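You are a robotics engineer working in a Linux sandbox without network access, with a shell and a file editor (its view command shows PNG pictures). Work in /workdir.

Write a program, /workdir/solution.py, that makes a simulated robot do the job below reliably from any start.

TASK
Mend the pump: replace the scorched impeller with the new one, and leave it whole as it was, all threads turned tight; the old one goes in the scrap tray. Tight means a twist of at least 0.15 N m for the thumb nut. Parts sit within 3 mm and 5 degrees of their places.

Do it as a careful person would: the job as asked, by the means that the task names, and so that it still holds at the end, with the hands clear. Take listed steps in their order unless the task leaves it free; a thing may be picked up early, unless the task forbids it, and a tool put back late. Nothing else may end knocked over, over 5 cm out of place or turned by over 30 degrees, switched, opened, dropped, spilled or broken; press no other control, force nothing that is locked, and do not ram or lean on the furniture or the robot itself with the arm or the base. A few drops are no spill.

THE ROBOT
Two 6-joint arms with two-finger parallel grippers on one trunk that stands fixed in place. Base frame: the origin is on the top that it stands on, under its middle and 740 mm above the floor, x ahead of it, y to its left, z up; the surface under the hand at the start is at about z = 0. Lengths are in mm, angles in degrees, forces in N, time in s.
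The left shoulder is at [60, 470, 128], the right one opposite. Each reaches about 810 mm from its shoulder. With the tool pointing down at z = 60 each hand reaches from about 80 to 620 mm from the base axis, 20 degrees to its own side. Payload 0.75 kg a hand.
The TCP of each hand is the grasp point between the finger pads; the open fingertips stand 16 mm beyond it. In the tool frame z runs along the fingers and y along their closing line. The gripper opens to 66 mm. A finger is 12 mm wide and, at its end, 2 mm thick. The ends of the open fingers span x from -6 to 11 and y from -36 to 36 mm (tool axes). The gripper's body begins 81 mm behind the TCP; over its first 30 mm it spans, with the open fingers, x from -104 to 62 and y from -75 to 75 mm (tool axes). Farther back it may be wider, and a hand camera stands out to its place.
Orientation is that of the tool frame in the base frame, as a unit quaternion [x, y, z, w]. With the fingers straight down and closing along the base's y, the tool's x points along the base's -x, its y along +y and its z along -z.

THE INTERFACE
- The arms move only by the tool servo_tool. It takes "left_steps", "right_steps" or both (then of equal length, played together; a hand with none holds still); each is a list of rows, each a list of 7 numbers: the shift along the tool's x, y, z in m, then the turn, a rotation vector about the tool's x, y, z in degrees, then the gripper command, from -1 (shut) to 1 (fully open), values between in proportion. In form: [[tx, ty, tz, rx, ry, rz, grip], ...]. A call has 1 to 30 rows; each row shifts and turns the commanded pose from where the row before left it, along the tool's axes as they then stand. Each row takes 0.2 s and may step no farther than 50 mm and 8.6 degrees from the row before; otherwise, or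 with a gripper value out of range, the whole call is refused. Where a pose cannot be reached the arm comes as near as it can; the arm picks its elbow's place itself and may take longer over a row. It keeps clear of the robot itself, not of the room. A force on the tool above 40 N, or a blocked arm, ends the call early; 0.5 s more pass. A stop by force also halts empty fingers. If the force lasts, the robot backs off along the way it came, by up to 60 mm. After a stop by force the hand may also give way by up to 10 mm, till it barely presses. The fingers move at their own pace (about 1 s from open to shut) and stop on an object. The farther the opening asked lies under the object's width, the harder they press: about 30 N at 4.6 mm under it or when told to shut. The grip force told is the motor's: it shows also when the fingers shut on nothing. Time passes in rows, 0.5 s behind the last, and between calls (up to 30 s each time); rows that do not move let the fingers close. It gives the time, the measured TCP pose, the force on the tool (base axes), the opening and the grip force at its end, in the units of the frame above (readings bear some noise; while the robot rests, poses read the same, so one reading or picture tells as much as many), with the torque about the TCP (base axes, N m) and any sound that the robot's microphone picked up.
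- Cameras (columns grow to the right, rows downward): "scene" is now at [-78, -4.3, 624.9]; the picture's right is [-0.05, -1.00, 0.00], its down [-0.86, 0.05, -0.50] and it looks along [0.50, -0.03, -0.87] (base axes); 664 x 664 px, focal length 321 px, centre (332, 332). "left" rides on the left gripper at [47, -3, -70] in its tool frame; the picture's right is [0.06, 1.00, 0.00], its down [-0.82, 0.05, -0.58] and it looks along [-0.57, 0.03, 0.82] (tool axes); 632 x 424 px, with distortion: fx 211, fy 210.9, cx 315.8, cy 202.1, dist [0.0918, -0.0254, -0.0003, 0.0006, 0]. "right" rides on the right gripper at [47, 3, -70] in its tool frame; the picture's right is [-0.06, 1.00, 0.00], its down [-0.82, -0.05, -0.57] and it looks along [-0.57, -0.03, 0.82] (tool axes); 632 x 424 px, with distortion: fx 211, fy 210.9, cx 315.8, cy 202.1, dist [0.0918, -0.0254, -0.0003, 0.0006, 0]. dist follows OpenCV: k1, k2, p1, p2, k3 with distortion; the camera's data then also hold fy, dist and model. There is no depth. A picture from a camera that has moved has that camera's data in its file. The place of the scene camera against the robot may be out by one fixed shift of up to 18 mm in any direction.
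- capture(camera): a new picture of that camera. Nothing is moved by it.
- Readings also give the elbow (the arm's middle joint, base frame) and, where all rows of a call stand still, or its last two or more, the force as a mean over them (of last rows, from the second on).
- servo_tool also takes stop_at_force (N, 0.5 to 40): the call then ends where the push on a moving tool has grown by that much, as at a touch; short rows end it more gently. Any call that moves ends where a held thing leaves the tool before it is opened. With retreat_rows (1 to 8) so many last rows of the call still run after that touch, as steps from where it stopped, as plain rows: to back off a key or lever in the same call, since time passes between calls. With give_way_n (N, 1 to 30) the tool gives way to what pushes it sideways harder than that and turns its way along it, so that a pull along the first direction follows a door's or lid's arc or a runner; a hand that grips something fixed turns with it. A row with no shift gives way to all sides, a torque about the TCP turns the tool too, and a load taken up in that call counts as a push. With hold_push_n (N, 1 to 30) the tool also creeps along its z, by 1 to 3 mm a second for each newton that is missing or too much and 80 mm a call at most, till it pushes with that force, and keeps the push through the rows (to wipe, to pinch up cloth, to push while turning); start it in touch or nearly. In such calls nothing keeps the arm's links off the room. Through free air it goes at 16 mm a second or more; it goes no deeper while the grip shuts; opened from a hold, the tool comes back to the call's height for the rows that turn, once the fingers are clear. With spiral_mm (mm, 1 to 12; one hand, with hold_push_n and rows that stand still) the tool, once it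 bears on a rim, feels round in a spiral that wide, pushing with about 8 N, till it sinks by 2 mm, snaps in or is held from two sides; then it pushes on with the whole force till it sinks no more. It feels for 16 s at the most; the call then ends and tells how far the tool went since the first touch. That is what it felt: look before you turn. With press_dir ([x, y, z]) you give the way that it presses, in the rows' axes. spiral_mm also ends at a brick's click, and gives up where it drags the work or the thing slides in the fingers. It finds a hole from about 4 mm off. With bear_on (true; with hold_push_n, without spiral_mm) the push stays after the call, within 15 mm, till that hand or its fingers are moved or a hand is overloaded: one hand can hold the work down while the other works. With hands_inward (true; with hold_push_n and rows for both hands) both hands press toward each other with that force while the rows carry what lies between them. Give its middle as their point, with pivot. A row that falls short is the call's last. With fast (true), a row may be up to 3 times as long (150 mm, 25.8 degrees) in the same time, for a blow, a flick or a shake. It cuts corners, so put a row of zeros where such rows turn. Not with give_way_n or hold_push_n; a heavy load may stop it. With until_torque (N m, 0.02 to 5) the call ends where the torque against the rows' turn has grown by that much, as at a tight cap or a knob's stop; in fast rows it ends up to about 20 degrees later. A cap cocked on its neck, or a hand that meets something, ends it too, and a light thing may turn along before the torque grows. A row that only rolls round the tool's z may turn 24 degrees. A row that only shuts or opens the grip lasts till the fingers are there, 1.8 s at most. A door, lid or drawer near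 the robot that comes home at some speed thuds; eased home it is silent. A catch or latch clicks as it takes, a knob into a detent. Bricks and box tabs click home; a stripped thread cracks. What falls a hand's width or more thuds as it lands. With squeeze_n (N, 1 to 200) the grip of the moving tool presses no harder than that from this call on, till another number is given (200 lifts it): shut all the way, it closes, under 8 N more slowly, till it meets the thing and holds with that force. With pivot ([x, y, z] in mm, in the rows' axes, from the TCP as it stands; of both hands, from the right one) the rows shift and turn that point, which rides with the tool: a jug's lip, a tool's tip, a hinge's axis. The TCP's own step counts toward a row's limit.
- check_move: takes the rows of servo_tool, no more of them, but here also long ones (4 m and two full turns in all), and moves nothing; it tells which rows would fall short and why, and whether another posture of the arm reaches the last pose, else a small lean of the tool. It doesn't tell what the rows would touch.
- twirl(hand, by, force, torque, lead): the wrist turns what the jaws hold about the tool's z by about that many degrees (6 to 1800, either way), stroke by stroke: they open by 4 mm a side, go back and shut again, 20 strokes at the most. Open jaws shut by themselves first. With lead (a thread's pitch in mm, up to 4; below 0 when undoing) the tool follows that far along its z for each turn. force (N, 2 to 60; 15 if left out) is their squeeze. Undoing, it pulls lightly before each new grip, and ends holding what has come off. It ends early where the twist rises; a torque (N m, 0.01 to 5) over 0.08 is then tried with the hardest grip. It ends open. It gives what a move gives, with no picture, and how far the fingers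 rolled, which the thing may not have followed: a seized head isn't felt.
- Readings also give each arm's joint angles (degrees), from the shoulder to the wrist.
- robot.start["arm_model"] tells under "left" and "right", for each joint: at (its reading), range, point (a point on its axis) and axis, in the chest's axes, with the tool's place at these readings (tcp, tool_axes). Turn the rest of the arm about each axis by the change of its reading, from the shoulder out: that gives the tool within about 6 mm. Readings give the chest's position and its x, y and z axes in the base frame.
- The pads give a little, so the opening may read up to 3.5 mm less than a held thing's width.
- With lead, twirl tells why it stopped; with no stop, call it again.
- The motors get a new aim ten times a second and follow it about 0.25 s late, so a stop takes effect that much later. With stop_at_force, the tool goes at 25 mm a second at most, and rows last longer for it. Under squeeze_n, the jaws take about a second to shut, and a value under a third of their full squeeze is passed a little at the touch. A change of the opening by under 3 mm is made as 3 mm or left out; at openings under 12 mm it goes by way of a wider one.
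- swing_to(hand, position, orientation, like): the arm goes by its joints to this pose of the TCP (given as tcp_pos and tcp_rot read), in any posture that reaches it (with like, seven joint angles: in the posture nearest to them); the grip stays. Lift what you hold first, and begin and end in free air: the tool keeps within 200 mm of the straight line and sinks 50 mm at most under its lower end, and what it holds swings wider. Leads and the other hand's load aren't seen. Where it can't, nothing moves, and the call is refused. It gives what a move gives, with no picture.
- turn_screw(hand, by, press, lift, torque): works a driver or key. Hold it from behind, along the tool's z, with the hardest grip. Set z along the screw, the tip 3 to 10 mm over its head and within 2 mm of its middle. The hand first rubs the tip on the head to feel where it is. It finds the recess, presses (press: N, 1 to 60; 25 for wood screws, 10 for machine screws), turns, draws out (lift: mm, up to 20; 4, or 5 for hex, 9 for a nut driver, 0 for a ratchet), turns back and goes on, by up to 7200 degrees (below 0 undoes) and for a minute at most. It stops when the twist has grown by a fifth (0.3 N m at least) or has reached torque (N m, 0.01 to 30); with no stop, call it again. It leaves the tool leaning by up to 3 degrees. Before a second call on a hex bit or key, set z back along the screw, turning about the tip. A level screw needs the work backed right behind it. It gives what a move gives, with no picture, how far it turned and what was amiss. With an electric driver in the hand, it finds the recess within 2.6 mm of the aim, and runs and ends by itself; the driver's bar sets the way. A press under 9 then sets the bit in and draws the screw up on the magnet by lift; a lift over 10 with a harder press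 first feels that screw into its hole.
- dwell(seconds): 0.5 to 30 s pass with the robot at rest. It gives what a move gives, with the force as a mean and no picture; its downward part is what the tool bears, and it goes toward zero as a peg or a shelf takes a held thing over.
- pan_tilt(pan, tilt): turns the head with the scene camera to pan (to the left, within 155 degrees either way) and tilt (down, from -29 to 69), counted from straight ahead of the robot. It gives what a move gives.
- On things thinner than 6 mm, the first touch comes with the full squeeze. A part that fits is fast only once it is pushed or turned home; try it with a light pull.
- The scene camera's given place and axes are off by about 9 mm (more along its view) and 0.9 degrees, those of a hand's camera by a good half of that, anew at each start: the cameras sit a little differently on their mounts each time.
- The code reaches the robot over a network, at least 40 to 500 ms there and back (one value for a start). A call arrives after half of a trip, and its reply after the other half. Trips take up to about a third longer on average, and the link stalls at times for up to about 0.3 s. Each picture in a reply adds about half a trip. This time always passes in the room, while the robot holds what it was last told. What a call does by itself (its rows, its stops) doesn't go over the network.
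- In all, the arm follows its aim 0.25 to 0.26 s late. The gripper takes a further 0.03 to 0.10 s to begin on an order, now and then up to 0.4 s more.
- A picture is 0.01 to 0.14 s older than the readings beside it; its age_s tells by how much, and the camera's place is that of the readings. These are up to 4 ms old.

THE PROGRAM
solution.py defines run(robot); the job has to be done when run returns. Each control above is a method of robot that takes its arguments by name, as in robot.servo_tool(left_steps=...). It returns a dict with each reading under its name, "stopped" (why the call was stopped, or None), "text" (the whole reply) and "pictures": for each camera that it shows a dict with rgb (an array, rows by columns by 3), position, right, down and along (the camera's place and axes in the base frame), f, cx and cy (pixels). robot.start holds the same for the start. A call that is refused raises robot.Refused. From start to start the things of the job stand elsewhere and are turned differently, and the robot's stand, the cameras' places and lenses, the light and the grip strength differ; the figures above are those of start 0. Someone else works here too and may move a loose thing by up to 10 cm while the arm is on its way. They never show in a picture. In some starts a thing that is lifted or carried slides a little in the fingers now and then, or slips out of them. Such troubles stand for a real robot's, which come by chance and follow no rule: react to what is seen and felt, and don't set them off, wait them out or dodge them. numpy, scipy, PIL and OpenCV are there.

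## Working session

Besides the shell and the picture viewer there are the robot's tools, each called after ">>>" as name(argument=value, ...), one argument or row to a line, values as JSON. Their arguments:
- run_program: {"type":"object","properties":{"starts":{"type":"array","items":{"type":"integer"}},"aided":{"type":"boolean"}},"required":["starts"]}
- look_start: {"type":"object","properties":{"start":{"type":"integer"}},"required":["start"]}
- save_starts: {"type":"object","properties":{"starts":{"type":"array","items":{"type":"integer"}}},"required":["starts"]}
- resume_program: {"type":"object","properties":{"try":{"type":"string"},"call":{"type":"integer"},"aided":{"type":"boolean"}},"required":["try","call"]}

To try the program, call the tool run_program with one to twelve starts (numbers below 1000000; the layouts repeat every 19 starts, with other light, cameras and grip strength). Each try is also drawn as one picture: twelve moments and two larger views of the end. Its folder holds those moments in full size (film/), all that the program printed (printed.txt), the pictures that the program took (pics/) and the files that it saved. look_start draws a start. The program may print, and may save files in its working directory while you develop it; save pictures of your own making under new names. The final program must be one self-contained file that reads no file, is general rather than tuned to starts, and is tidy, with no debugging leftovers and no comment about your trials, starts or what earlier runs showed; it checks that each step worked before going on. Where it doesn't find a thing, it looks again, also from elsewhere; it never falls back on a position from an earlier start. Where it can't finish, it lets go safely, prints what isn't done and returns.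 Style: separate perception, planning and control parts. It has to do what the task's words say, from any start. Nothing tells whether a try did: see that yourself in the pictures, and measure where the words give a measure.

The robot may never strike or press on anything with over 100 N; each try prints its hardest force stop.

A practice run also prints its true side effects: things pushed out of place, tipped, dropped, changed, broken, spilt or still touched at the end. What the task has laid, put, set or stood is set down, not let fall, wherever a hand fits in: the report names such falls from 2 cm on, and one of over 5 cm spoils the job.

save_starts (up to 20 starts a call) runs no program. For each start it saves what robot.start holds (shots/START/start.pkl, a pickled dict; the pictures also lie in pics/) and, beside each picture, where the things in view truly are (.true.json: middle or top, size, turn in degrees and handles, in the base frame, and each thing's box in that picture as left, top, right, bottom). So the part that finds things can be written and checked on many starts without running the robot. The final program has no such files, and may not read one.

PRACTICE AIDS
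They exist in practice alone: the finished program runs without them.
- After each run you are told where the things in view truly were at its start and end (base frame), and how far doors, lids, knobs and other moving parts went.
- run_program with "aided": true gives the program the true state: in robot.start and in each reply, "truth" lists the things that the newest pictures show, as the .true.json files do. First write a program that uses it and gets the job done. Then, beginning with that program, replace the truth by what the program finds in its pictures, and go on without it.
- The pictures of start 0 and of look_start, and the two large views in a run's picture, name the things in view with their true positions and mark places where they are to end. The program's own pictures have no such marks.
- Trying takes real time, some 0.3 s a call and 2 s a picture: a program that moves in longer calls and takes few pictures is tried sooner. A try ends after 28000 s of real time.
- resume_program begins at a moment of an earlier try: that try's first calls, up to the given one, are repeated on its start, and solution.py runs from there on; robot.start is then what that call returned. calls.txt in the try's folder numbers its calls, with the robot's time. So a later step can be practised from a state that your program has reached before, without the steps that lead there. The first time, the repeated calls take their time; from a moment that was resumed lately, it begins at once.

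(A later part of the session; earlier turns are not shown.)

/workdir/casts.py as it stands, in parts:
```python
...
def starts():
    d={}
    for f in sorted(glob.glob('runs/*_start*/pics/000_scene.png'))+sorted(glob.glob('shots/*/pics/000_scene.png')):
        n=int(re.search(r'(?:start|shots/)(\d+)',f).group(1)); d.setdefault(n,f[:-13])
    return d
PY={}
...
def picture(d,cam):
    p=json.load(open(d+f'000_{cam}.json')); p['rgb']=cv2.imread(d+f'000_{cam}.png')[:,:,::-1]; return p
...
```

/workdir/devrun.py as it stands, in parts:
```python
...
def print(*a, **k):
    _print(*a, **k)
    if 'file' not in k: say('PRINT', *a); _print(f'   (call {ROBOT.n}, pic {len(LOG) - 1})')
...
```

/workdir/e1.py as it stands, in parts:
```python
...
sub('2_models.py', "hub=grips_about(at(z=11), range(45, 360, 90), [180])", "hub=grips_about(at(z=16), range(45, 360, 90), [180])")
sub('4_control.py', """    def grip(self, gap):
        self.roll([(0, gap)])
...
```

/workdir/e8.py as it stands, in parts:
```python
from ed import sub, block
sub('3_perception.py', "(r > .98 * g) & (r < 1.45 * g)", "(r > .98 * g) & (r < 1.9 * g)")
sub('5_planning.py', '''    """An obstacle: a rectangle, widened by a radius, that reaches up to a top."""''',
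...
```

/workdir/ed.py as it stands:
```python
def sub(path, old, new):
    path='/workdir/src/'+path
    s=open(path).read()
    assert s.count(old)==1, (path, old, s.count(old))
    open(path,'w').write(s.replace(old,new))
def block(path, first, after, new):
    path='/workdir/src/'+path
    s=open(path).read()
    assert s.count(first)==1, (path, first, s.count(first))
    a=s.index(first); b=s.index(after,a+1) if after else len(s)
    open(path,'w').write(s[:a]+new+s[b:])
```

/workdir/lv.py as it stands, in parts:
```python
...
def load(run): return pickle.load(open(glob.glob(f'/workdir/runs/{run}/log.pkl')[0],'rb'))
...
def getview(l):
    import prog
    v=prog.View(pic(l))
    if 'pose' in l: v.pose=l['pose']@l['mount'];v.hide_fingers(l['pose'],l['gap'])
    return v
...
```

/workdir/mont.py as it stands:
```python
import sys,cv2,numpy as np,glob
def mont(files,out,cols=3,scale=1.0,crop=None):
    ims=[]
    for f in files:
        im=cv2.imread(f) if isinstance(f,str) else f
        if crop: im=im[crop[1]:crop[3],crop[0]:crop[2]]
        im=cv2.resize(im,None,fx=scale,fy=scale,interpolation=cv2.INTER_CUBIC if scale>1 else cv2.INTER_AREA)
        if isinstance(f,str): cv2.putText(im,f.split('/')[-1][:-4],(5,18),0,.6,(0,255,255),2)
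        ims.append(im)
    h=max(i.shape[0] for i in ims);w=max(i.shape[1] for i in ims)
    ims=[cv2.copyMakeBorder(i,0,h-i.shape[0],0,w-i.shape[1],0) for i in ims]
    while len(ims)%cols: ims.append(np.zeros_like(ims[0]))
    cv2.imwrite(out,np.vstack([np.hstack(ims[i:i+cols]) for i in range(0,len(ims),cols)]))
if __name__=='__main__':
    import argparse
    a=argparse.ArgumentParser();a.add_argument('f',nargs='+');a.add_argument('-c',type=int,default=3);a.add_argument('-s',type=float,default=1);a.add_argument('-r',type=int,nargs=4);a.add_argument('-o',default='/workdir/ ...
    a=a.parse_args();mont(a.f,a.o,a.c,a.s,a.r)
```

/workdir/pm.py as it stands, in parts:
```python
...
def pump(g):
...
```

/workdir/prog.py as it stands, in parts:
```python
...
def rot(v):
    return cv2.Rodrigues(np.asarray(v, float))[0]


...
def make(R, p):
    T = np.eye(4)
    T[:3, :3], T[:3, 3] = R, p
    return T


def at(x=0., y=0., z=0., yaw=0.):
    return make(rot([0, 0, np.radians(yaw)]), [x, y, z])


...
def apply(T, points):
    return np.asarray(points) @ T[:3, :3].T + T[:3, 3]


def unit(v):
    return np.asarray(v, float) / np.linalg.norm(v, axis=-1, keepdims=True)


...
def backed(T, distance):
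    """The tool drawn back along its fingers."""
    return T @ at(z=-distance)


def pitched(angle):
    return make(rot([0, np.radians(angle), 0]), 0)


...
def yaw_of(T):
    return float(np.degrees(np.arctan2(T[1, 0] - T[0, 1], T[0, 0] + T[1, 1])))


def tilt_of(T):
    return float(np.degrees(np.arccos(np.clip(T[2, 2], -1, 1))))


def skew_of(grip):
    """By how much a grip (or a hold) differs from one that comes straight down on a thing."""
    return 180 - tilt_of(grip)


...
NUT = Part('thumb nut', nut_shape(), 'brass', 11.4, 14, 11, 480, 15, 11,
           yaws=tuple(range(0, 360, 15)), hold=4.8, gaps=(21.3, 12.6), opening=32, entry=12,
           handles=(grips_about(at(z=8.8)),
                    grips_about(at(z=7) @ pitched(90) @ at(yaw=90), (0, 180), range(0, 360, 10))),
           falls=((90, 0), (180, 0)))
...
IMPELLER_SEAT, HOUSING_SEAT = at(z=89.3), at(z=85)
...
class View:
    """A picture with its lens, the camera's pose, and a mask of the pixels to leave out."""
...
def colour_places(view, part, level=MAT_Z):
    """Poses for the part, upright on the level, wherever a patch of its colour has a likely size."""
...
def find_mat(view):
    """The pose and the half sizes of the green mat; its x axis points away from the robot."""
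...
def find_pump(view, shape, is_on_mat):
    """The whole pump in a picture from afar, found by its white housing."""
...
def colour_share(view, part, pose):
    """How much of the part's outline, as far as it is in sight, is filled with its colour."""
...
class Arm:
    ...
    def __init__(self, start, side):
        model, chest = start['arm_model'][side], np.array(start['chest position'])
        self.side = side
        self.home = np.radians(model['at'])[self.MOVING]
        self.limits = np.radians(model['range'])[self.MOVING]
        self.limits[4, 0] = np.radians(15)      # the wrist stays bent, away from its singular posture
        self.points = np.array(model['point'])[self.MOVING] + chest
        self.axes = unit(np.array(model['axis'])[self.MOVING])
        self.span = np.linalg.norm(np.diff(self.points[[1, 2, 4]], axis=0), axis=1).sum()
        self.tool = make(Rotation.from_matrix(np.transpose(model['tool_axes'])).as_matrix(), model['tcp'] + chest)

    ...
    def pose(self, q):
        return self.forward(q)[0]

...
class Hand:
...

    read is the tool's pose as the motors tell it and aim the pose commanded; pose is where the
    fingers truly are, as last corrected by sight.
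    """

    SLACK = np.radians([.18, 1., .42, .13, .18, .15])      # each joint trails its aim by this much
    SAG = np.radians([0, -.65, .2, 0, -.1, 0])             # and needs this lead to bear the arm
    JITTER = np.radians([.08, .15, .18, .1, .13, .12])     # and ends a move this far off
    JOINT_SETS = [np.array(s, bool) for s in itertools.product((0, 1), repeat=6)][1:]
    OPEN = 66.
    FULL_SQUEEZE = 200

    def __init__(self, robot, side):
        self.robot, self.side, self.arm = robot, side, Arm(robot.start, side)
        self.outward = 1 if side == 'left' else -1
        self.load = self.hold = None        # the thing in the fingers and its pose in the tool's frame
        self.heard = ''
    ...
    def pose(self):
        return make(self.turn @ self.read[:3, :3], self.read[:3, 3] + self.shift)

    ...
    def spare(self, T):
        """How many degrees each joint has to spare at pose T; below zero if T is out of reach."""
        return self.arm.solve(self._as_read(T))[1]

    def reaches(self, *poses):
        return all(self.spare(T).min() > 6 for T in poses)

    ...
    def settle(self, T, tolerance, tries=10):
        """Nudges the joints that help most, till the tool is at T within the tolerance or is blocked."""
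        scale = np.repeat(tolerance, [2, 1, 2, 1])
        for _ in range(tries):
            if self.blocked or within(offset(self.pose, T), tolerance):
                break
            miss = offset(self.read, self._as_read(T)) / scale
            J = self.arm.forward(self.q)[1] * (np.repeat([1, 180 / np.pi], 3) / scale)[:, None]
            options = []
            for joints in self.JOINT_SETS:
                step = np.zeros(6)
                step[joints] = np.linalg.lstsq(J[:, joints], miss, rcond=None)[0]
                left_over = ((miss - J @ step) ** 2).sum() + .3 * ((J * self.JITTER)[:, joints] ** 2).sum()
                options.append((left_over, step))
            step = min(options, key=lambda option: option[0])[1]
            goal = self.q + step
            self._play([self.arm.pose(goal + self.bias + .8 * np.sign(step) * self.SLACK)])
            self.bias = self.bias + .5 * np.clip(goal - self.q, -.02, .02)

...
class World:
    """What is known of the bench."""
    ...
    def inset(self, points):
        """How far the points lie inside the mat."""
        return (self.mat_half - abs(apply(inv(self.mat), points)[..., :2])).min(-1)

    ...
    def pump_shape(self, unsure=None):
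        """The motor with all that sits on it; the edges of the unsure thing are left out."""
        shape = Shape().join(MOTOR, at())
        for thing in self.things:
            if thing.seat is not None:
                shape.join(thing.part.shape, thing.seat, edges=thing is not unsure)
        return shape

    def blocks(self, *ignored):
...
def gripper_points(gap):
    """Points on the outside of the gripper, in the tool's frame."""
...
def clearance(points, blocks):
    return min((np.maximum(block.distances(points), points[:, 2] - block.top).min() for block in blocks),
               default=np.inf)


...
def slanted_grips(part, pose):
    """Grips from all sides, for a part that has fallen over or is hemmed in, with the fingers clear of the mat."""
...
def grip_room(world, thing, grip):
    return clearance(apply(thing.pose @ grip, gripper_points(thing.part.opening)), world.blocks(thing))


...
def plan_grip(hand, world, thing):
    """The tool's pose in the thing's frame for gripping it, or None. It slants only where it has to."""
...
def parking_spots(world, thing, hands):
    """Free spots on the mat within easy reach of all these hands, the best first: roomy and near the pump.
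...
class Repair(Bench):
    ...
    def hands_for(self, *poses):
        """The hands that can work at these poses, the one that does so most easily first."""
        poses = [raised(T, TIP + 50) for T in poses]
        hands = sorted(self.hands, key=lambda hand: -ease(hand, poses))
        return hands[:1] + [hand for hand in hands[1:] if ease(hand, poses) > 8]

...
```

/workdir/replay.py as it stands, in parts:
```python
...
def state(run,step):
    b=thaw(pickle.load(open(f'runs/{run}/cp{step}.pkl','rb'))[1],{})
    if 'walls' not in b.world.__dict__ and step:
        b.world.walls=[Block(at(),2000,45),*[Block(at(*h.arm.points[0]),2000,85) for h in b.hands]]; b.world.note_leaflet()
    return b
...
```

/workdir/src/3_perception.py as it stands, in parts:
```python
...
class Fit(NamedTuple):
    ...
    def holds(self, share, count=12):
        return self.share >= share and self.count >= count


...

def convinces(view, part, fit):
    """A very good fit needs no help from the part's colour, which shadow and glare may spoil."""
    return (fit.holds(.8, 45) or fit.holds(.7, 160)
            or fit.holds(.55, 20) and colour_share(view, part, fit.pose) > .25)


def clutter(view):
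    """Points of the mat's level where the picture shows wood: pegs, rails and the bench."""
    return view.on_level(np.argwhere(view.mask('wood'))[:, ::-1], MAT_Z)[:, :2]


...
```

```bash
cd /workdir; cat > t2.py <<'E'
import prog as P, numpy as np, pickle, glob
from lv import getview
from multiprocessing import Pool
PARTS={p.name:p for p in (P.NUT,P.HOUSING,P.NEW_IMPELLER,P.OLD_IMPELLER)}
def one(f):
    out=[]
    try: L=pickle.load(open(f,'rb'))
    except Exception: return out
    for i,l in enumerate(L):
        if not l['where'].endswith('spot') or not l.get('truth') or 'pose' not in l: continue
        fits=[x for x in l['fits'] if x['kind']=='find' and x['name'] in PARTS and x['share']>=.55 and x['count']>=20]
        if not fits: continue
        v=getview(l)
        for x in fits:
            part=PARTS[x['name']]; v.pose=x['cam']
            c=P.apply(x['pose'],[0,0,part.height/2])
            T=[t['centre'] for t in l['truth'] if part.name in t['name'] and 'centre' in t]
            ray=P.unit(c-v.eye)
            d=min([np.linalg.norm(np.cross(np.array(t)-v.eye,ray)) for t in T],default=999)
            out.append((f[5:-8],i,part.name,x['share'],x['count'],P.colour_share(v,part,x['pose']),P.tilt_of(x['pose']),d))
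    return out
if __name__=='__main__':
    with Pool(2) as p: R=sum(p.map(one,sorted(glob.glob('runs/0[456]*/log.pkl')),1),[])
    pickle.dump(R,open('spots.pkl','wb'))
    print(len(R))
    for r in R:
        strong=r[3]>=.8 and r[4]>=45 or r[3]>=.7 and r[4]>=160
        if strong and r[5]<=.25: print(r[0],r[1],r[2],round(r[3],2),r[4],'col',round(r[5],2),'tilt',round(r[6]),'d',round(r[7]))
E
time python t2.py
```

```text
1901
040_start70 12 housing 0.8 215 col 0.25 tilt 139 d 11
052_start104 80 scorched impeller 0.86 117 col 0.23 tilt 15 d 1
052_start106 65 thumb nut 0.98 45 col 0.0 tilt 89 d 73
052_start106 66 thumb nut 0.9 46 col 0.0 tilt 98 d 85
058_start114 113 housing 0.82 225 col 0.16 tilt 143 d 14
060_start121 54 thumb nut 0.94 68 col 0.08 tilt 1 d 4
064_start124 117 housing 0.9 56 col 0.14 tilt 90 d 66
064_start124 118 housing 0.72 171 col 0.0 tilt 87 d 119
064_start124 123 housing 0.71 178 col 0.01 tilt 83 d 134
064_start124 127 housing 0.73 177 col 0.0 tilt 81 d 138
064_start124 127 housing 0.73 177 col 0.0 tilt 81 d 138
064_start124 135 housing 0.71 173 col 0.0 tilt 80 d 154
064_start124 135 housing 0.71 173 col 0.0 tilt 80 d 154
064_start124 141 housing 0.77 172 col 0.01 tilt 91 d 154
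064_start124 150 housing 0.92 57 col 0.0 tilt 91 d 63
064_start124 233 housing 0.73 169 col 0.0 tilt 89 d 131
064_start124 236 housing 0.8 152 col 0.0 tilt 93 d 143
064_start124 239 housing 0.86 73 col 0.07 tilt 146 d 19
064_start138 67 housing 0.71 173 col 0.21 tilt 94 d 32
064_start138 77 housing 0.77 194 col 0.12 tilt 89 d 59
064_start139 71 housing 0.84 96 col 0.02 tilt 138 d 166
064_start139 86 housing 0.88 100 col 0.02 tilt 138 d 167
064_start139 92 housing 0.86 99 col 0.02 tilt 138 d 167
064_start143 80 housing 0.76 183 col 0.05 tilt 83 d 149
064_start143 81 housing 0.81 159 col 0.02 tilt 94 d 209
064_start143 85 housing 0.75 190 col 0.12 tilt 84 d 128
064_start143 89 housing 0.75 189 col 0.11 tilt 83 d 144
064_start143 90 housing 0.79 184 col 0.01 tilt 88 d 174
064_start143 94 housing 0.75 178 col 0.08 tilt 83 d 145
064_start143 114 housing 0.97 64 col 0.01 tilt 6 d 34
066_start123 18 housing 0.71 178 col 0.02 tilt 89 d 55
068_start149 74 thumb nut 0.85 70 col 0.0 tilt 74 d 63
068_start155 94 thumb nut 0.96 48 col 0.0 tilt 95 d 58
068_start155 101 thumb nut 0.9 60 col 0.0 tilt 91 d 122
068_start155 103 thumb nut 0.91 58 col 0.0 tilt 91 d 59
068_start155 110 thumb nut 0.83 72 col 0.0 tilt 88 d 96
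068_start156 78 thumb nut 0.84 63 col 0.0 tilt 88 d 95
068_start156 103 thumb nut 0.84 76 col 0.01 tilt 86 d 112
068_start156 104 thumb nut 0.9 73 col 0.0 tilt 92 d 61
068_start156 105 thumb nut 0.8 74 col 0.0 tilt 82 d 57
real	0m13.613s
user	0m16.402s
sys	0m4.024s
```

```bash
cd /workdir; python - <<'E'
from ed import *
block('3_perception.py','def convinces(','def clutter(','''def convinces(view, part, fit):
    """A very good fit needs little help from the part's colour, which shadow and glare may spoil."""
    if fit.holds(.8, 45) or fit.holds(.7, 160):
        return tilt_of(fit.pose) < 20 or colour_share(view, part, fit.pose) > .13
    return fit.holds(.55, 20) and colour_share(view, part, fit.pose) > .25


''')
sub('4_control.py','''        self.limits[4, 0] = np.radians(15)      # the wrist stays bent, away from its singular posture
''','''        self.limits[[2, 4], 0] = np.radians(15)     # elbow and wrist stay bent, away from singular postures
''')
sub('4_control.py','''                left_over = ((miss''','''                step *= self.NUDGE / max(self.NUDGE, abs(step[:5]).max())
                left_over = ((miss''')
sub('4_control.py','''    JOINT_SETS =''','''    NUDGE = np.radians(3)                                  # the most that a fine correction turns it
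    JOINT_SETS =''')
E
./mk.sh; grep -n "def convinces" -A8 prog.py; grep -n "NUDGE" -B3 -A2 prog.py; cat t62.py | head -30
```

```text
789:def convinces(view, part, fit):
790-    """A very good fit needs little help from the part's colour, which shadow and glare may spoil."""
791-    if fit.holds(.8, 45) or fit.holds(.7, 160):
792-        return tilt_of(fit.pose) < 20 or colour_share(view, part, fit.pose) > .13
793-    return fit.holds(.55, 20) and colour_share(view, part, fit.pose) > .25
794-
795-
796-def clutter(view):
797-    """Points of the mat's level where the picture shows wood: pegs, rails and the bench."""
891-    SLACK = np.radians([.18, 1., .42, .13, .18, .15])      # each joint trails its aim by this much
892-    SAG = np.radians([0, -.65, .2, 0, -.1, 0])             # and needs this lead to bear the arm
893-    JITTER = np.radians([.08, .15, .18, .1, .13, .12])     # and ends a move this far off
894:    NUDGE = np.radians(3)                                  # the most that a fine correction turns it
895-    JOINT_SETS = [np.array(s, bool) for s in itertools.product((0, 1), repeat=6)][1:]
896-    OPEN = 66.
--
1042-            for joints in self.JOINT_SETS:
1043-                step = np.zeros(6)
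1044-                step[joints] = np.linalg.lstsq(J[:, joints], miss, rcond=None)[0]
1045:                step *= self.NUDGE / max(self.NUDGE, abs(step[:5]).max())
1046-                left_over = ((miss - J @ step) ** 2).sum() + .3 * ((J * self.JITTER)[:, joints] ** 2).sum()
1047-                options.append((left_over, step))
from replay import *
import time
b=state('064_start140',6); w=b.world
w.new.pose=make(rot(np.radians([-48.94,-.56,110.33])),[324.01,129.05,25.08]); print(w.housing.pose[:3,3],tilt_of(w.new.pose))
for h in b.hands:
    t=time.time(); g=plan_grip(h,w,w.new); print(h.side,None if g is None else (by_hub(w.new.part,g),grip_room(w,w.new,g)),time.time()-t)
    print([(round(over_mat(w.new.pose@g,30)),round(grip_room(w,w.new,g)),h.reaches(w.new.pose@g)) for g in w.new.part.hub])
b=state('064_start143',6); w=b.world; w.new.pose=at(425,-51,11,120)
for n in range(4):
    w.new.hub_grips=n; g=plan_grip(b.hands[1],w,w.new); print(n,by_hub(w.new.part,g),skew_of(g),grip_room(w,w.new,g))
```

>>> save_starts(
  starts=[6000,6001,6002,6003,6004,6005,6006,6007,6008,6009,6010,6011,6012,6013,6014,6015,6016,6017,6018,6019],
)

```text
shots/6000: start.pkl, pics/000_scene.true.json, pics/000_right.true.json, pics/000_left.true.json
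shots/6001: start.pkl, pics/000_scene.true.json, pics/000_right.true.json, pics/000_left.true.json
shots/6002: start.pkl, pics/000_scene.true.json, pics/000_right.true.json, pics/000_left.true.json
shots/6003: start.pkl, pics/000_scene.true.json, pics/000_right.true.json, pics/000_left.true.json
shots/6004: start.pkl, pics/000_scene.true.json, pics/000_right.true.json, pics/000_left.true.json
shots/6005: start.pkl, pics/000_scene.true.json, pics/000_right.true.json, pics/000_left.true.json
shots/6006: start.pkl, pics/000_scene.true.json, pics/000_right.true.json, pics/000_left.true.json
shots/6007: start.pkl, pics/000_scene.true.json, pics/000_right.true.json, pics/000_left.true.json
shots/6008: start.pkl, pics/000_scene.true.json, pics/000_right.true.json, pics/000_left.true.json
shots/6009: start.pkl, pics/000_scene.true.json, pics/000_right.true.json, pics/000_left.true.json
shots/6010: start.pkl, pics/000_scene.true.json, pics/000_right.true.json, pics/000_left.true.json
shots/6011: start.pkl, pics/000_scene.true.json, pics/000_right.true.json, pics/000_left.true.json
shots/6012: start.pkl, pics/000_scene.true.json, pics/000_right.true.json, pics/000_left.true.json
shots/6013: start.pkl, pics/000_scene.true.json, pics/000_right.true.json, pics/000_left.true.json
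shots/6014: start.pkl, pics/000_scene.true.json, pics/000_right.true.json, pics/000_left.true.json
shots/6015: start.pkl, pics/000_scene.true.json, pics/000_right.true.json, pics/000_left.true.json
shots/6016: start.pkl, pics/000_scene.true.json, pics/000_right.true.json, pics/000_left.true.json
shots/6017: start.pkl, pics/000_scene.true.json, pics/000_right.true.json, pics/000_left.true.json
shots/6018: start.pkl, pics/000_scene.true.json, pics/000_right.true.json, pics/000_left.true.json
shots/6019: start.pkl, pics/000_scene.true.json, pics/000_right.true.json, pics/000_left.true.json
```

>>> save_starts(
  starts=[6020,6021,6022,6023,6024,6025,6026,6027,6028,6029,6030,6031,6032,6033,6034,6035,6036,6037,6038,6039],
)

```text
shots/6020: start.pkl, pics/000_scene.true.json, pics/000_right.true.json, pics/000_left.true.json
shots/6021: start.pkl, pics/000_scene.true.json, pics/000_right.true.json, pics/000_left.true.json
shots/6022: start.pkl, pics/000_scene.true.json, pics/000_right.true.json, pics/000_left.true.json
shots/6023: start.pkl, pics/000_scene.true.json, pics/000_right.true.json, pics/000_left.true.json
shots/6024: start.pkl, pics/000_scene.true.json, pics/000_right.true.json, pics/000_left.true.json
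shots/6025: start.pkl, pics/000_scene.true.json, pics/000_right.true.json, pics/000_left.true.json
shots/6026: start.pkl, pics/000_scene.true.json, pics/000_right.true.json, pics/000_left.true.json
shots/6027: start.pkl, pics/000_scene.true.json, pics/000_right.true.json, pics/000_left.true.json
shots/6028: start.pkl, pics/000_scene.true.json, pics/000_right.true.json, pics/000_left.true.json
shots/6029: start.pkl, pics/000_scene.true.json, pics/000_right.true.json, pics/000_left.true.json
shots/6030: start.pkl, pics/000_scene.true.json, pics/000_right.true.json, pics/000_left.true.json
shots/6031: start.pkl, pics/000_scene.true.json, pics/000_right.true.json, pics/000_left.true.json
shots/6032: start.pkl, pics/000_scene.true.json, pics/000_right.true.json, pics/000_left.true.json
shots/6033: start.pkl, pics/000_scene.true.json, pics/000_right.true.json, pics/000_left.true.json
shots/6034: start.pkl, pics/000_scene.true.json, pics/000_right.true.json, pics/000_left.true.json
shots/6035: start.pkl, pics/000_scene.true.json, pics/000_right.true.json, pics/000_left.true.json
shots/6036: start.pkl, pics/000_scene.true.json, pics/000_right.true.json, pics/000_left.true.json
shots/6037: start.pkl, pics/000_scene.true.json, pics/000_right.true.json, pics/000_left.true.json
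shots/6038: start.pkl, pics/000_scene.true.json, pics/000_right.true.json, pics/000_left.true.json
shots/6039: start.pkl, pics/000_scene.true.json, pics/000_right.true.json, pics/000_left.true.json
```

>>> save_starts(
  starts=[6040,6041,6042,6043,6044,6045,6046,6047,6048,6049,6050,6051,6052,6053,6054,6055,6056,6057,6058,6059],
)

```text
shots/6040: start.pkl, pics/000_scene.true.json, pics/000_right.true.json, pics/000_left.true.json
shots/6041: start.pkl, pics/000_scene.true.json, pics/000_right.true.json, pics/000_left.true.json
shots/6042: start.pkl, pics/000_scene.true.json, pics/000_right.true.json, pics/000_left.true.json
shots/6043: start.pkl, pics/000_scene.true.json, pics/000_right.true.json, pics/000_left.true.json
shots/6044: start.pkl, pics/000_scene.true.json, pics/000_right.true.json, pics/000_left.true.json
shots/6045: start.pkl, pics/000_scene.true.json, pics/000_right.true.json, pics/000_left.true.json
shots/6046: start.pkl, pics/000_scene.true.json, pics/000_right.true.json, pics/000_left.true.json
shots/6047: start.pkl, pics/000_scene.true.json, pics/000_right.true.json, pics/000_left.true.json
shots/6048: start.pkl, pics/000_scene.true.json, pics/000_right.true.json, pics/000_left.true.json
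shots/6049: start.pkl, pics/000_scene.true.json, pics/000_right.true.json, pics/000_left.true.json
shots/6050: start.pkl, pics/000_scene.true.json, pics/000_right.true.json, pics/000_left.true.json
shots/6051: start.pkl, pics/000_scene.true.json, pics/000_right.true.json, pics/000_left.true.json
shots/6052: start.pkl, pics/000_scene.true.json, pics/000_right.true.json, pics/000_left.true.json
shots/6053: start.pkl, pics/000_scene.true.json, pics/000_right.true.json, pics/000_left.true.json
shots/6054: start.pkl, pics/000_scene.true.json, pics/000_right.true.json, pics/000_left.true.json
shots/6055: start.pkl, pics/000_scene.true.json, pics/000_right.true.json, pics/000_left.true.json
shots/6056: start.pkl, pics/000_scene.true.json, pics/000_right.true.json, pics/000_left.true.json
shots/6057: start.pkl, pics/000_scene.true.json, pics/000_right.true.json, pics/000_left.true.json
shots/6058: start.pkl, pics/000_scene.true.json, pics/000_right.true.json, pics/000_left.true.json
shots/6059: start.pkl, pics/000_scene.true.json, pics/000_right.true.json, pics/000_left.true.json
```

>>> save_starts(
  starts=[6060,6061,6062,6063,6064,6065,6066,6067,6068,6069,6070,6071,6072,6073,6074,6075,6076,6077,6078,6079],
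)

```text
shots/6060: start.pkl, pics/000_scene.true.json, pics/000_right.true.json, pics/000_left.true.json
shots/6061: start.pkl, pics/000_scene.true.json, pics/000_right.true.json, pics/000_left.true.json
shots/6062: start.pkl, pics/000_scene.true.json, pics/000_right.true.json, pics/000_left.true.json
shots/6063: start.pkl, pics/000_scene.true.json, pics/000_right.true.json, pics/000_left.true.json
shots/6064: start.pkl, pics/000_scene.true.json, pics/000_right.true.json, pics/000_left.true.json
shots/6065: start.pkl, pics/000_scene.true.json, pics/000_right.true.json, pics/000_left.true.json
shots/6066: start.pkl, pics/000_scene.true.json, pics/000_right.true.json, pics/000_left.true.json
shots/6067: start.pkl, pics/000_scene.true.json, pics/000_right.true.json, pics/000_left.true.json
shots/6068: start.pkl, pics/000_scene.true.json, pics/000_right.true.json, pics/000_left.true.json
shots/6069: start.pkl, pics/000_scene.true.json, pics/000_right.true.json, pics/000_left.true.json
shots/6070: start.pkl, pics/000_scene.true.json, pics/000_right.true.json, pics/000_left.true.json
shots/6071: start.pkl, pics/000_scene.true.json, pics/000_right.true.json, pics/000_left.true.json
shots/6072: start.pkl, pics/000_scene.true.json, pics/000_right.true.json, pics/000_left.true.json
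shots/6073: start.pkl, pics/000_scene.true.json, pics/000_right.true.json, pics/000_left.true.json
shots/6074: start.pkl, pics/000_scene.true.json, pics/000_right.true.json, pics/000_left.true.json
shots/6075: start.pkl, pics/000_scene.true.json, pics/000_right.true.json, pics/000_left.true.json
shots/6076: start.pkl, pics/000_scene.true.json, pics/000_right.true.json, pics/000_left.true.json
shots/6077: start.pkl, pics/000_scene.true.json, pics/000_right.true.json, pics/000_left.true.json
shots/6078: start.pkl, pics/000_scene.true.json, pics/000_right.true.json, pics/000_left.true.json
shots/6079: start.pkl, pics/000_scene.true.json, pics/000_right.true.json, pics/000_left.true.json
```

>>> save_starts(
  starts=[6080,6081,6082,6083,6084,6085,6086,6087,6088,6089,6090,6091,6092,6093,6094,6095,6096,6097,6098,6099],
)

```text
shots/6080: start.pkl, pics/000_scene.true.json, pics/000_right.true.json, pics/000_left.true.json
shots/6081: start.pkl, pics/000_scene.true.json, pics/000_right.true.json, pics/000_left.true.json
shots/6082: start.pkl, pics/000_scene.true.json, pics/000_right.true.json, pics/000_left.true.json
shots/6083: start.pkl, pics/000_scene.true.json, pics/000_right.true.json, pics/000_left.true.json
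shots/6084: start.pkl, pics/000_scene.true.json, pics/000_right.true.json, pics/000_left.true.json
shots/6085: start.pkl, pics/000_scene.true.json, pics/000_right.true.json, pics/000_left.true.json
shots/6086: start.pkl, pics/000_scene.true.json, pics/000_right.true.json, pics/000_left.true.json
shots/6087: start.pkl, pics/000_scene.true.json, pics/000_right.true.json, pics/000_left.true.json
shots/6088: start.pkl, pics/000_scene.true.json, pics/000_right.true.json, pics/000_left.true.json
shots/6089: start.pkl, pics/000_scene.true.json, pics/000_right.true.json, pics/000_left.true.json
shots/6090: start.pkl, pics/000_scene.true.json, pics/000_right.true.json, pics/000_left.true.json
shots/6091: start.pkl, pics/000_scene.true.json, pics/000_right.true.json, pics/000_left.true.json
shots/6092: start.pkl, pics/000_scene.true.json, pics/000_right.true.json, pics/000_left.true.json
shots/6093: start.pkl, pics/000_scene.true.json, pics/000_right.true.json, pics/000_left.true.json
shots/6094: start.pkl, pics/000_scene.true.json, pics/000_right.true.json, pics/000_left.true.json
shots/6095: start.pkl, pics/000_scene.true.json, pics/000_right.true.json, pics/000_left.true.json
shots/6096: start.pkl, pics/000_scene.true.json, pics/000_right.true.json, pics/000_left.true.json
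shots/6097: start.pkl, pics/000_scene.true.json, pics/000_right.true.json, pics/000_left.true.json
shots/6098: start.pkl, pics/000_scene.true.json, pics/000_right.true.json, pics/000_left.true.json
shots/6099: start.pkl, pics/000_scene.true.json, pics/000_right.true.json, pics/000_left.true.json
```

```bash
cd /workdir; python - <<'E'
from ed import *
sub('4_control.py','# the most that a fine correction turns it','# a fine correction turns it no farther than this')
E
./mk.sh
cat > first.py <<'E'
"""First-look perception on every start's pictures."""
import prog as P, numpy as np, cv2, json, pickle, sys
from casts import starts, picture, PY
from multiprocessing import Pool
SHAPE=P.World([]).pump_shape()
def one(a):
    n,d=a; y=PY[n%19]; out=dict(n=n)
    raw=picture(d,'scene'); v=P.View(raw)
    mat=P.find_mat(v)
    out['mat']=None if mat is None else (mat[0][:2,3]-[341,y],mat[1])
    if mat:
        w=P.World([]); w.mat,w.mat_half=mat
        f=P.find_pump(v,SHAPE,lambda p:w.inset(p)>0)
        out['pump']=(f.share,f.count,None if f.pose is None else f.pose[:2,3]-[279.3,y],None if f.pose is None else P.yaw_of(f.pose))
    out['tray']=min([np.hypot(*(T[:2,3]-[281,y-215])) for T in P.colour_places(v,P.TRAY)],default=999)
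    out['new']=len([T for T in P.colour_places(v,P.NEW_IMPELLER) if mat and w.inset(T[:3,3])>-130])
    for cam in ('scene','left','right'):
        im=picture(d,cam)['rgb'].astype(np.float32); g=im[...,1]
        lap=cv2.Laplacian(g,cv2.CV_32F)
        out['q'+cam]=(np.percentile(g,90),(g>252).mean(),np.median(abs(lap)),np.percentile(abs(cv2.Sobel(cv2.GaussianBlur(g,(0,0),.6),cv2.CV_32F,1,0))/8,99.5))
    return out
if __name__=='__main__':
    with Pool(2) as p: R=p.map(one,list(starts().items()),5)
    pickle.dump(R,open('first.pkl','wb'))
    print(len(R))
    for r in R:
        bad=r['mat'] is None or r['pump'][0]<.5 or r['pump'][1]<60 or np.hypot(*r['pump'][2])>45 or min(abs(r['pump'][3]-k) for k in(0,))>12
        if bad: print(r['n'],r['n']%19,r['mat'] and np.round(r['mat'],0).ravel(),r.get('pump'))
    for cam in ('scene','left','right'):
        a=np.array([r['q'+cam] for r in R]); print(cam); print(np.percentile(a,[0,1,50,99,100],axis=0).T.round(2))
E
time python first.py
```

```text
306
scene
[[1.0800e+02 1.4005e+02 1.7700e+02 2.1700e+02 2.2500e+02]
 [0.0000e+00 0.0000e+00 0.0000e+00 2.0000e-02 4.0000e-02]
 [3.0000e+00 3.0000e+00 5.0000e+00 9.0000e+00 1.1000e+01]
 [2.6530e+01 3.2900e+01 4.2160e+01 5.4650e+01 5.7330e+01]]
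left
[[8.400e+01 9.605e+01 1.220e+02 1.649e+02 1.740e+02]
 [0.000e+00 0.000e+00 0.000e+00 1.000e-02 2.000e-02]
 [2.000e+00 2.000e+00 3.000e+00 6.000e+00 6.000e+00]
 [1.887e+01 2.073e+01 3.075e+01 4.859e+01 5.944e+01]]
right
[[7.0000e+01 1.5405e+02 1.9200e+02 2.3800e+02 2.5500e+02]
 [0.0000e+00 0.0000e+00 0.0000e+00 7.0000e-02 1.4000e-01]
 [2.0000e+00 2.0000e+00 4.0000e+00 6.0000e+00 7.0000e+00]
 [1.5500e+01 3.2590e+01 4.5630e+01 6.2030e+01 6.4680e+01]]
real	3m40.480s
user	7m9.145s
sys	0m3.375s
```

```bash
cd /workdir; diff -r src_068 src; python - <<'E'
import pickle,numpy as np
R=pickle.load(open('first.pkl','rb'))
print(len(R),[r['n'] for r in R if r['n']==158])
print('share',np.percentile([r['pump'][0] for r in R],[0,1,5,50]).round(2),'count',np.percentile([r['pump'][1] for r in R],[0,1,5,50]))
print('pump err',np.percentile([np.hypot(*r['pump'][2]) for r in R],[50,95,100]).round(1),'yaw',np.percentile([abs(r['pump'][3]) for r in R],[50,95,100]).round(1))
print('tray',[(r['n'],r['n']%19,round(r['tray'])) for r in R if r['tray']>50])
print('new',[(r['n'],r['n']%19,r['new']) for r in R if r['new']!=1])
E
```

```text
diff -r src_068/3_perception.py src/3_perception.py
17c17,20
<     """The picture without its colour cast and, if it is dim, brightened. The mat gives both away."""
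---
>     """The picture without its colour cast and, if it is dim, brightened. The mat gives both away.
> 
>     The mat is told by the product of its red and its blue, which warm or cold light leaves much the same.
>     """
21c24
<     mat = pixels[(r < .85 * g) & (b < 1.03 * g) & (g > min(30, light / 4))]
---
>     mat = pixels[(r * b < .74 * g * g) & (r < 1.05 * g) & (b < 1.15 * g) & (b > .6 * g) & (g > min(30, light / 4))]
350,352c353,356
<     """A very good fit needs no help from the part's colour, which shadow and glare may spoil."""
<     return (fit.holds(.8, 45) or fit.holds(.7, 160)
<             or fit.holds(.55, 20) and colour_share(view, part, fit.pose) > .25)
---
>     """A very good fit needs little help from the part's colour, which shadow and glare may spoil."""
>     if fit.holds(.8, 45) or fit.holds(.7, 160):
>         return tilt_of(fit.pose) < 20 or colour_share(view, part, fit.pose) > .13
>     return fit.holds(.55, 20) and colour_share(view, part, fit.pose) > .25
diff -r src_068/4_control.py src/4_control.py
13c13
<         self.limits[4, 0] = np.radians(15)      # the wrist stays bent, away from its singular posture
---
>         self.limits[[2, 4], 0] = np.radians(15)     # elbow and wrist stay bent, away from singular postures
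85a86
>     NUDGE = np.radians(3)                                  # a fine correction turns it no farther than this
235a237
>                 step *= self.NUDGE / max(self.NUDGE, abs(step[:5]).max())
306 [158]
share [0.69 0.71 0.73 0.82] count [371.   381.   391.25 435.5 ]
pump err [13.8 27.  36.2] yaw [0.4 1.2 2. ]
tray []
new []
```

```bash
cd /workdir; cat > t3.py <<'E'
from replay import *
import re
for d in sorted(glob.glob('runs/068_*'))+sorted(glob.glob('runs/060_*')):
    if not glob.glob(d+'/cp1.pkl'): continue
    row=[]
    for lim in (2,15):
        b=state(d[5:],1); w=b.world
        for h in b.hands: h.arm.limits[2,0]=np.radians(lim); h.arm.limits[4,0]=np.radians(15)
        h=b.worker; spots=[]
        for t in [*w.nuts,w.housing]:
            t.seat=None; s=next(parking_spots(w,t,[h]),None); t.pose=s
            spots.append(None if s is None else tuple(int(x) for x in s[:2,3]))
        keep=w.new.pose; w.new.pose=None
        s=next(parking_spots(w,w.new,b.hands),None); w.new.pose=keep
        print(d[5:],lim,h.side[0],round(w.pump[1,3]),spots,'hand over',None if s is None else s[:2,3].round(),'pump',[x.side[0] for x in b.hands_for(w.pump@IMPELLER_SEAT)],'tray',[x.side[0] for x in b.hands_for(w.tray.pose)] if w.tray.pose is not None else None)
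E
time python t3.py 2>&1 | cut -c1-190
```

```text
068_start147 2 l 24 [(427, 60), (267, 230), (297, 290), (377, 190)] hand over [387.   0.] pump ['l', 'r'] tray ['r']
068_start147 15 l 24 [(427, 60), (267, 230), (297, 290), (377, 190)] hand over [387.   0.] pump ['l', 'r'] tray ['r']
068_start148 2 r -26 [(403, -248), (403, -318), (443, -218), (403, -128)] hand over [373.   1.] pump ['r', 'l'] tray ['r']
068_start148 15 r -26 [(403, -248), (403, -318), (443, -218), (403, -128)] hand over [373.   1.] pump ['r', 'l'] tray ['r']
068_start149 2 r -81 [(427, -43), (413, -304), (404, -374), (410, -184)] hand over [235.  62.] pump ['r'] tray ['r']
068_start149 15 r -81 [(427, -43), (413, -304), (404, -374), (410, -184)] hand over [235.  62.] pump ['r'] tray ['r']
068_start150 2 l 28 [(429, 65), (389, 135), (270, 286), (390, 275)] hand over [389.   6.] pump ['l', 'r'] tray ['r']
068_start150 15 l 28 [(429, 65), (389, 135), (270, 286), (390, 275)] hand over [379.   6.] pump ['l', 'r'] tray ['r']
068_start151 2 l 17 [(426, 50), (269, 222), (300, 282), (378, 180)] hand over [366.   1.] pump ['l', 'r'] tray ['r']
068_start151 15 l 17 [(426, 50), (269, 222), (300, 282), (378, 180)] hand over [366.   1.] pump ['l', 'r'] tray ['r']
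068_start152 2 l 17 [(427, 43), (298, 274), (359, 304), (378, 183)] hand over [367.  -6.] pump ['l', 'r'] tray ['r']
068_start152 15 l 17 [(427, 43), (298, 274), (359, 304), (378, 183)] hand over [367.  -6.] pump ['l', 'r'] tray ['r']
068_start153 2 r -77 [(421, -48), (403, -298), (393, -369), (402, -178)] hand over [231.  70.] pump ['r'] tray ['r']
068_start153 15 r -77 [(421, -48), (403, -298), (393, -369), (402, -178)] hand over [231.  70.] pump ['r'] tray ['r']
068_start154 2 r -132 [(405, -212), (435, -132), (395, -282), (395, -22)] hand over [246.  58.] pump ['r'] tray ['r']
068_start154 15 r -132 [(355, -2), (425, -92), (415, -32), (405, -232)] hand over [246.  58.] pump ['r'] tray ['r']
068_start155 2 r -129 [(350, 4), (411, -54), (433, -124), (415, -244)] hand over [240.  62.] pump ['r'] tray ['r']
068_start155 15 r -129 [(350, 4), (411, -54), (433, -124), (415, -244)] hand over [240.  62.] pump ['r'] tray ['r']
068_start156 2 l 21 [(422, 56), (281, 225), (331, 275), (392, 176)] hand over [393.  -4.] pump ['l', 'r'] tray ['r']
068_start156 15 l 21 [(422, 56), (281, 225), (331, 275), (392, 176)] hand over [383.  -4.] pump ['l', 'r'] tray ['r']
068_start157 2 l 30 [(429, 65), (271, 237), (302, 297), (381, 196)] hand over [389.   6.] pump ['l', 'r'] tray ['r']
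068_start157 15 l 30 [(429, 65), (271, 237), (302, 297), (381, 196)] hand over [379.   6.] pump ['l', 'r'] tray ['r']
060_start111 2 r -81 [(439, -63), (415, -304), (407, -374), (412, -184)] hand over [236.  61.] pump ['r'] tray ['r']
060_start111 15 r -81 [(439, -63), (415, -304), (407, -374), (412, -184)] hand over [236.  61.] pump ['r'] tray ['r']
060_start112 2 l 28 [(379, 143), (429, 63), (449, 133), (388, 273)] hand over [390.   3.] pump ['l', 'r'] tray ['r']
060_start112 15 l 28 [(379, 143), (429, 63), (449, 133), (388, 273)] hand over [380.   3.] pump ['l', 'r'] tray ['r']
060_start113 2 l 18 [(425, 51), (267, 223), (298, 283), (376, 182)] hand over [395.  -8.] pump ['l', 'r'] tray ['r']
060_start113 15 l 18 [(425, 51), (267, 223), (298, 283), (376, 182)] hand over [385.  -8.] pump ['l', 'r'] tray ['r']
060_start114 2 l 16 [(425, 53), (297, 274), (357, 304), (376, 184)] hand over [395.  -6.] pump ['l', 'r'] tray ['r']
060_start114 15 l 16 [(425, 53), (297, 274), (357, 304), (376, 184)] hand over [385.  -6.] pump ['l', 'r'] tray ['r']
060_start115 2 r -76 [(420, -40), (397, -300), (396, -370), (398, -180)] hand over [232.  72.] pump ['r'] tray ['r']
060_start115 15 r -76 [(420, -40), (397, -300), (396, -370), (398, -180)] hand over [232.  72.] pump ['r'] tray ['r']
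060_start116 2 r -132 [(426, -159), (386, -239), (446, -269), (396, -19)] hand over [246.  60.] pump ['r'] tray ['r']
060_start116 15 r -132 [(366, -9), (416, -69), (446, -129), (416, -249)] hand over [246.  60.] pump ['r'] tray ['r']
060_start117 2 r -129 [(424, -90), (384, -20), (323, 18), (416, -240)] hand over [243.  58.] pump ['r'] tray ['r']
060_start117 15 r -129 [(424, -90), (384, -20), (323, 18), (416, -240)] hand over [243.  58.] pump ['r'] tray ['r']
060_start118 2 l 22 [(423, 56), (254, 227), (284, 287), (374, 187)] hand over [363.  -3.] pump ['l', 'r'] tray ['r']
060_start118 15 l 22 [(423, 56), (254, 227), (284, 287), (374, 187)] hand over [363.  -3.] pump ['l', 'r'] tray ['r']
060_start119 2 l 29 [(428, 67), (266, 236), (296, 296), (377, 196)] hand over [389.   7.] pump ['l', 'r'] tray ['r']
060_start119 15 l 29 [(428, 67), (266, 236), (296, 296), (377, 196)] hand over [379.   7.] pump ['l', 'r'] tray ['r']
060_start120 2 r -122 [(385, -224), (425, -144), (416, -284), (394, -4)] hand over [244.  64.] pump ['r'] tray ['r']
060_start120 15 r -122 [(385, -224), (425, -144), (416, -284), (394, -14)] hand over [244.  64.] pump ['r'] tray ['r']
060_start121 2 l 15 [(419, 52), (276, 220), (325, 270), (387, 171)] hand over [390.  -8.] pump ['l', 'r'] tray ['r']
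060_start121 15 l 15 [(419, 52), (276, 220), (325, 270), (387, 171)] hand over [390.  -8.] pump ['l', 'r'] tray ['r']
060_start135 2 r -131 [(427, -155), (395, -224), (403, -295), (400, -24)] hand over [252.  59.] pump ['r'] tray ['r']
060_start135 15 r -131 [(340, 6), (419, -75), (447, -136), (415, -245)] hand over [252.  59.] pump ['r'] tray ['r']
real	0m51.700s
user	0m51.708s
sys	0m0.109s
```

```bash
cd /workdir; cat > t4.py <<'E'
from replay import *
b=state('068_start155',3); w=b.world
for h in b.hands: h.arm.limits[2,0]=np.radians(15)
n=w.nuts[2]; n.seat=None
for name,pose in (('true upside',at(324.5,-120,38.4)@pitched(180)),('seen',make(rot(np.radians([126.68,-126.6,-.88])),[318.59,-121.84,35.66])),('upright',at(324.5,-120,24.4)),('corner',at(320,-90,24.4)),('corner2',at(320,-170,24.4)),('near',at(240,-130,24.4))):
    n.pose=pose
    for h in b.hands:
        g=plan_grip(h,w,n)
        if g is None: print(name,h.side,None); continue
        T=pose@g; print(name,h.side,'room',round(grip_room(w,n,g),1),'dir',T[:3,2].round(2),'skew',round(skew_of(g)))
E
python t4.py; cat cfg_r.py cfg_n.py; grep -n "cp\|call" runs/068_start155/printed.txt | head; python - <<'E'
import pickle
for r,s in (('068_start155',3),('068_start156',1),('068_start156',2)): print(r,s,pickle.load(open(f'/workdir/runs/{r}/cp{s}.pkl','rb'))[0])
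E
```

```text
true upside left None
true upside right None
seen left None
seen right None
upright left None
upright right None
corner left room -5.5 dir [-0.5 -0.5 -0.8] skew 40
corner right room -9.3 dir [-0.4 -0.2 -0.9] skew 30
corner2 left None
corner2 right room -3.6 dir [-0.3  0.3 -0.9] skew 30
near left None
near right None
LAST, TRIES, LEAVE = 99, 10, False
RESUME = [('064_start136', 4, 5, ('over', 4, 17, 56)), ('064_start123', 4, 5, ('over', 4, -9, 57)), ('064_start143', 6, 7, ('over', 6, -28, -2))]
FAULTS = [[]]
1:0 find the pump call 0 | FAULT [('drop', 1, 0.18), ('drop', 2, 0.44), ('drop', 3, 0.54)]
2:1 take off nut 1 call 12 | the thumb nut slipped out of the fingers; trying again
3:   (call 72, pic 22)
4:2 take off nut 2 call 104 | the thumb nut slipped out of the fingers; trying again
5:   (call 161, pic 45)
6:3 take off nut 3 call 262 | the thumb nut slipped out of the fingers; trying again
7:   (call 321, pic 87)
9:   (call 371, pic 110)
068_start155 3 262
068_start156 1 12
068_start156 2 217
```

```bash
cd /workdir; cat > t4.py <<'E'
from replay import *
b=state('068_start155',3); w=b.world
for h in b.hands: h.arm.limits[2,0]=np.radians(15)
n=w.nuts[2]; n.seat=None; h=b.hands[1]
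pose=n.pose=at(324.5,-120,38.4)@pitched(180); blocks=w.blocks(n); pts=gripper_points(32)
rows=[]
for g in slanted_grips(NUT,pose):
    T=pose@g
    rooms=[min(clearance(apply(backed(T,k),pts),[bl]) for k in (0,41)) for bl in blocks]
    rows.append((min(rooms),int(np.argmin(rooms)),T[:3,2].round(2),T[:3,0].round(1),h.spare(T).round(),h.reaches(T,backed(T,41))))
rows.sort(key=lambda r:-r[0])
print(len(rows)); print([(i,bl.pose[:2,3].round(),round(bl.top),bl.radius,bl.half) for i,bl in enumerate(blocks)])
for r in rows[:8]: print(r)
print()
for r in [r for r in rows if r[-1]][:8]: print(r)
E
python t4.py
```

```text
240
[(0, array([ 280., -129.]), 25, 0, (55, 70)), (1, array([ 280., -159.]), 58, 0, (24, 30)), (2, array([ 280., -129.]), 89, 36, (0, 0)), (3, array([ 328., -128.]), 123, 9, (0, 0)), (4, array([259., -85.]), 123, 9, (0, 0)), (5, array([ 260., -172.]), 123, 9, (0, 0)), (6, array([353.,   7.]), 25, 11.4, (0, 0)), (7, array([412., -56.]), 24, 11.4, (0, 0)), (8, array([ 280., -129.]), 141, 14, (0, 0)), (9, array([ 280., -129.]), 112, 56, (0, 0)), (10, array([ 230., -129.]), 109, 0, (18, 10)), (11, array([ 280., -129.]), 106, 22, (0, 0)), (12, array([154., -54.]), 28, 22, (0, 0)), (13, array([ 282., -285.]), 39, 0, (2, 48)), (14, array([ 284., -401.]), 39, 0, (2, 48)), (15, array([ 237., -344.]), 39, 0, (60, 2)), (16, array([ 329., -342.]), 39, 0, (60, 2))]
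(np.float64(-15.727762997003403), 9, array([-0.3, -0.1, -0.9]), array([-0.9, -0.2,  0.3]), array([127.,  36.,  63., 164.,  42., 142.]), True)
(np.float64(-15.847882331360559), 9, array([-0.7, -0.2, -0.6]), array([ 0.6,  0.2, -0.8]), array([132.,  16.,  36., 150.,   9.,  29.]), False)
(np.float64(-15.982695834219456), 9, array([-0.5, -0.1, -0.9]), array([-0.8, -0.2,  0.5]), array([129.,  29.,  54., 160.,  31., 143.]), True)
(np.float64(-15.982695834219463), 9, array([-0.5, -0.1, -0.9]), array([ 0.8,  0.2, -0.5]), array([129.,  30.,  55., 160.,  31.,  27.]), True)
(np.float64(-16.023120816184758), 9, array([-0.6, -0.2, -0.8]), array([-0.7, -0.2,  0.6]), array([131.,  22.,  44., 155.,  20., 143.]), True)
(np.float64(-16.023120816184807), 9, array([-0.6, -0.2, -0.8]), array([ 0.7,  0.2, -0.6]), array([131.,  23.,  46., 155.,  20.,  27.]), True)
(np.float64(-16.52683987140354), 9, array([-0.3, -0.1, -0.9]), array([ 0.9,  0.2, -0.3]), array([127.,  37.,  64., 164.,  42.,  29.]), True)
(np.float64(-17.798793011023953), 9, array([-0.3,  0. , -0.9]), array([-0.9,  0. ,  0.3]), array([129.,  38.,  67., 161.,  47., 130.]), True)

(np.float64(-15.727762997003403), 9, array([-0.3, -0.1, -0.9]), array([-0.9, -0.2,  0.3]), array([127.,  36.,  63., 164.,  42., 142.]), True)
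(np.float64(-15.982695834219456), 9, array([-0.5, -0.1, -0.9]), array([-0.8, -0.2,  0.5]), array([129.,  29.,  54., 160.,  31., 143.]), True)
(np.float64(-15.982695834219463), 9, array([-0.5, -0.1, -0.9]), array([ 0.8,  0.2, -0.5]), array([129.,  30.,  55., 160.,  31.,  27.]), True)
(np.float64(-16.023120816184758), 9, array([-0.6, -0.2, -0.8]), array([-0.7, -0.2,  0.6]), array([131.,  22.,  44., 155.,  20., 143.]), True)
(np.float64(-16.023120816184807), 9, array([-0.6, -0.2, -0.8]), array([ 0.7,  0.2, -0.6]), array([131.,  23.,  46., 155.,  20.,  27.]), True)
(np.float64(-16.52683987140354), 9, array([-0.3, -0.1, -0.9]), array([ 0.9,  0.2, -0.3]), array([127.,  37.,  64., 164.,  42.,  29.]), True)
(np.float64(-17.798793011023953), 9, array([-0.3,  0. , -0.9]), array([-0.9,  0. ,  0.3]), array([129.,  38.,  67., 161.,  47., 130.]), True)
(np.float64(-17.92308137693879), 9, array([-0.8, -0. , -0.6]), array([ 0.6,  0. , -0.8]), array([136.,  22.,  48., 143.,  20.,  36.]), True)
```

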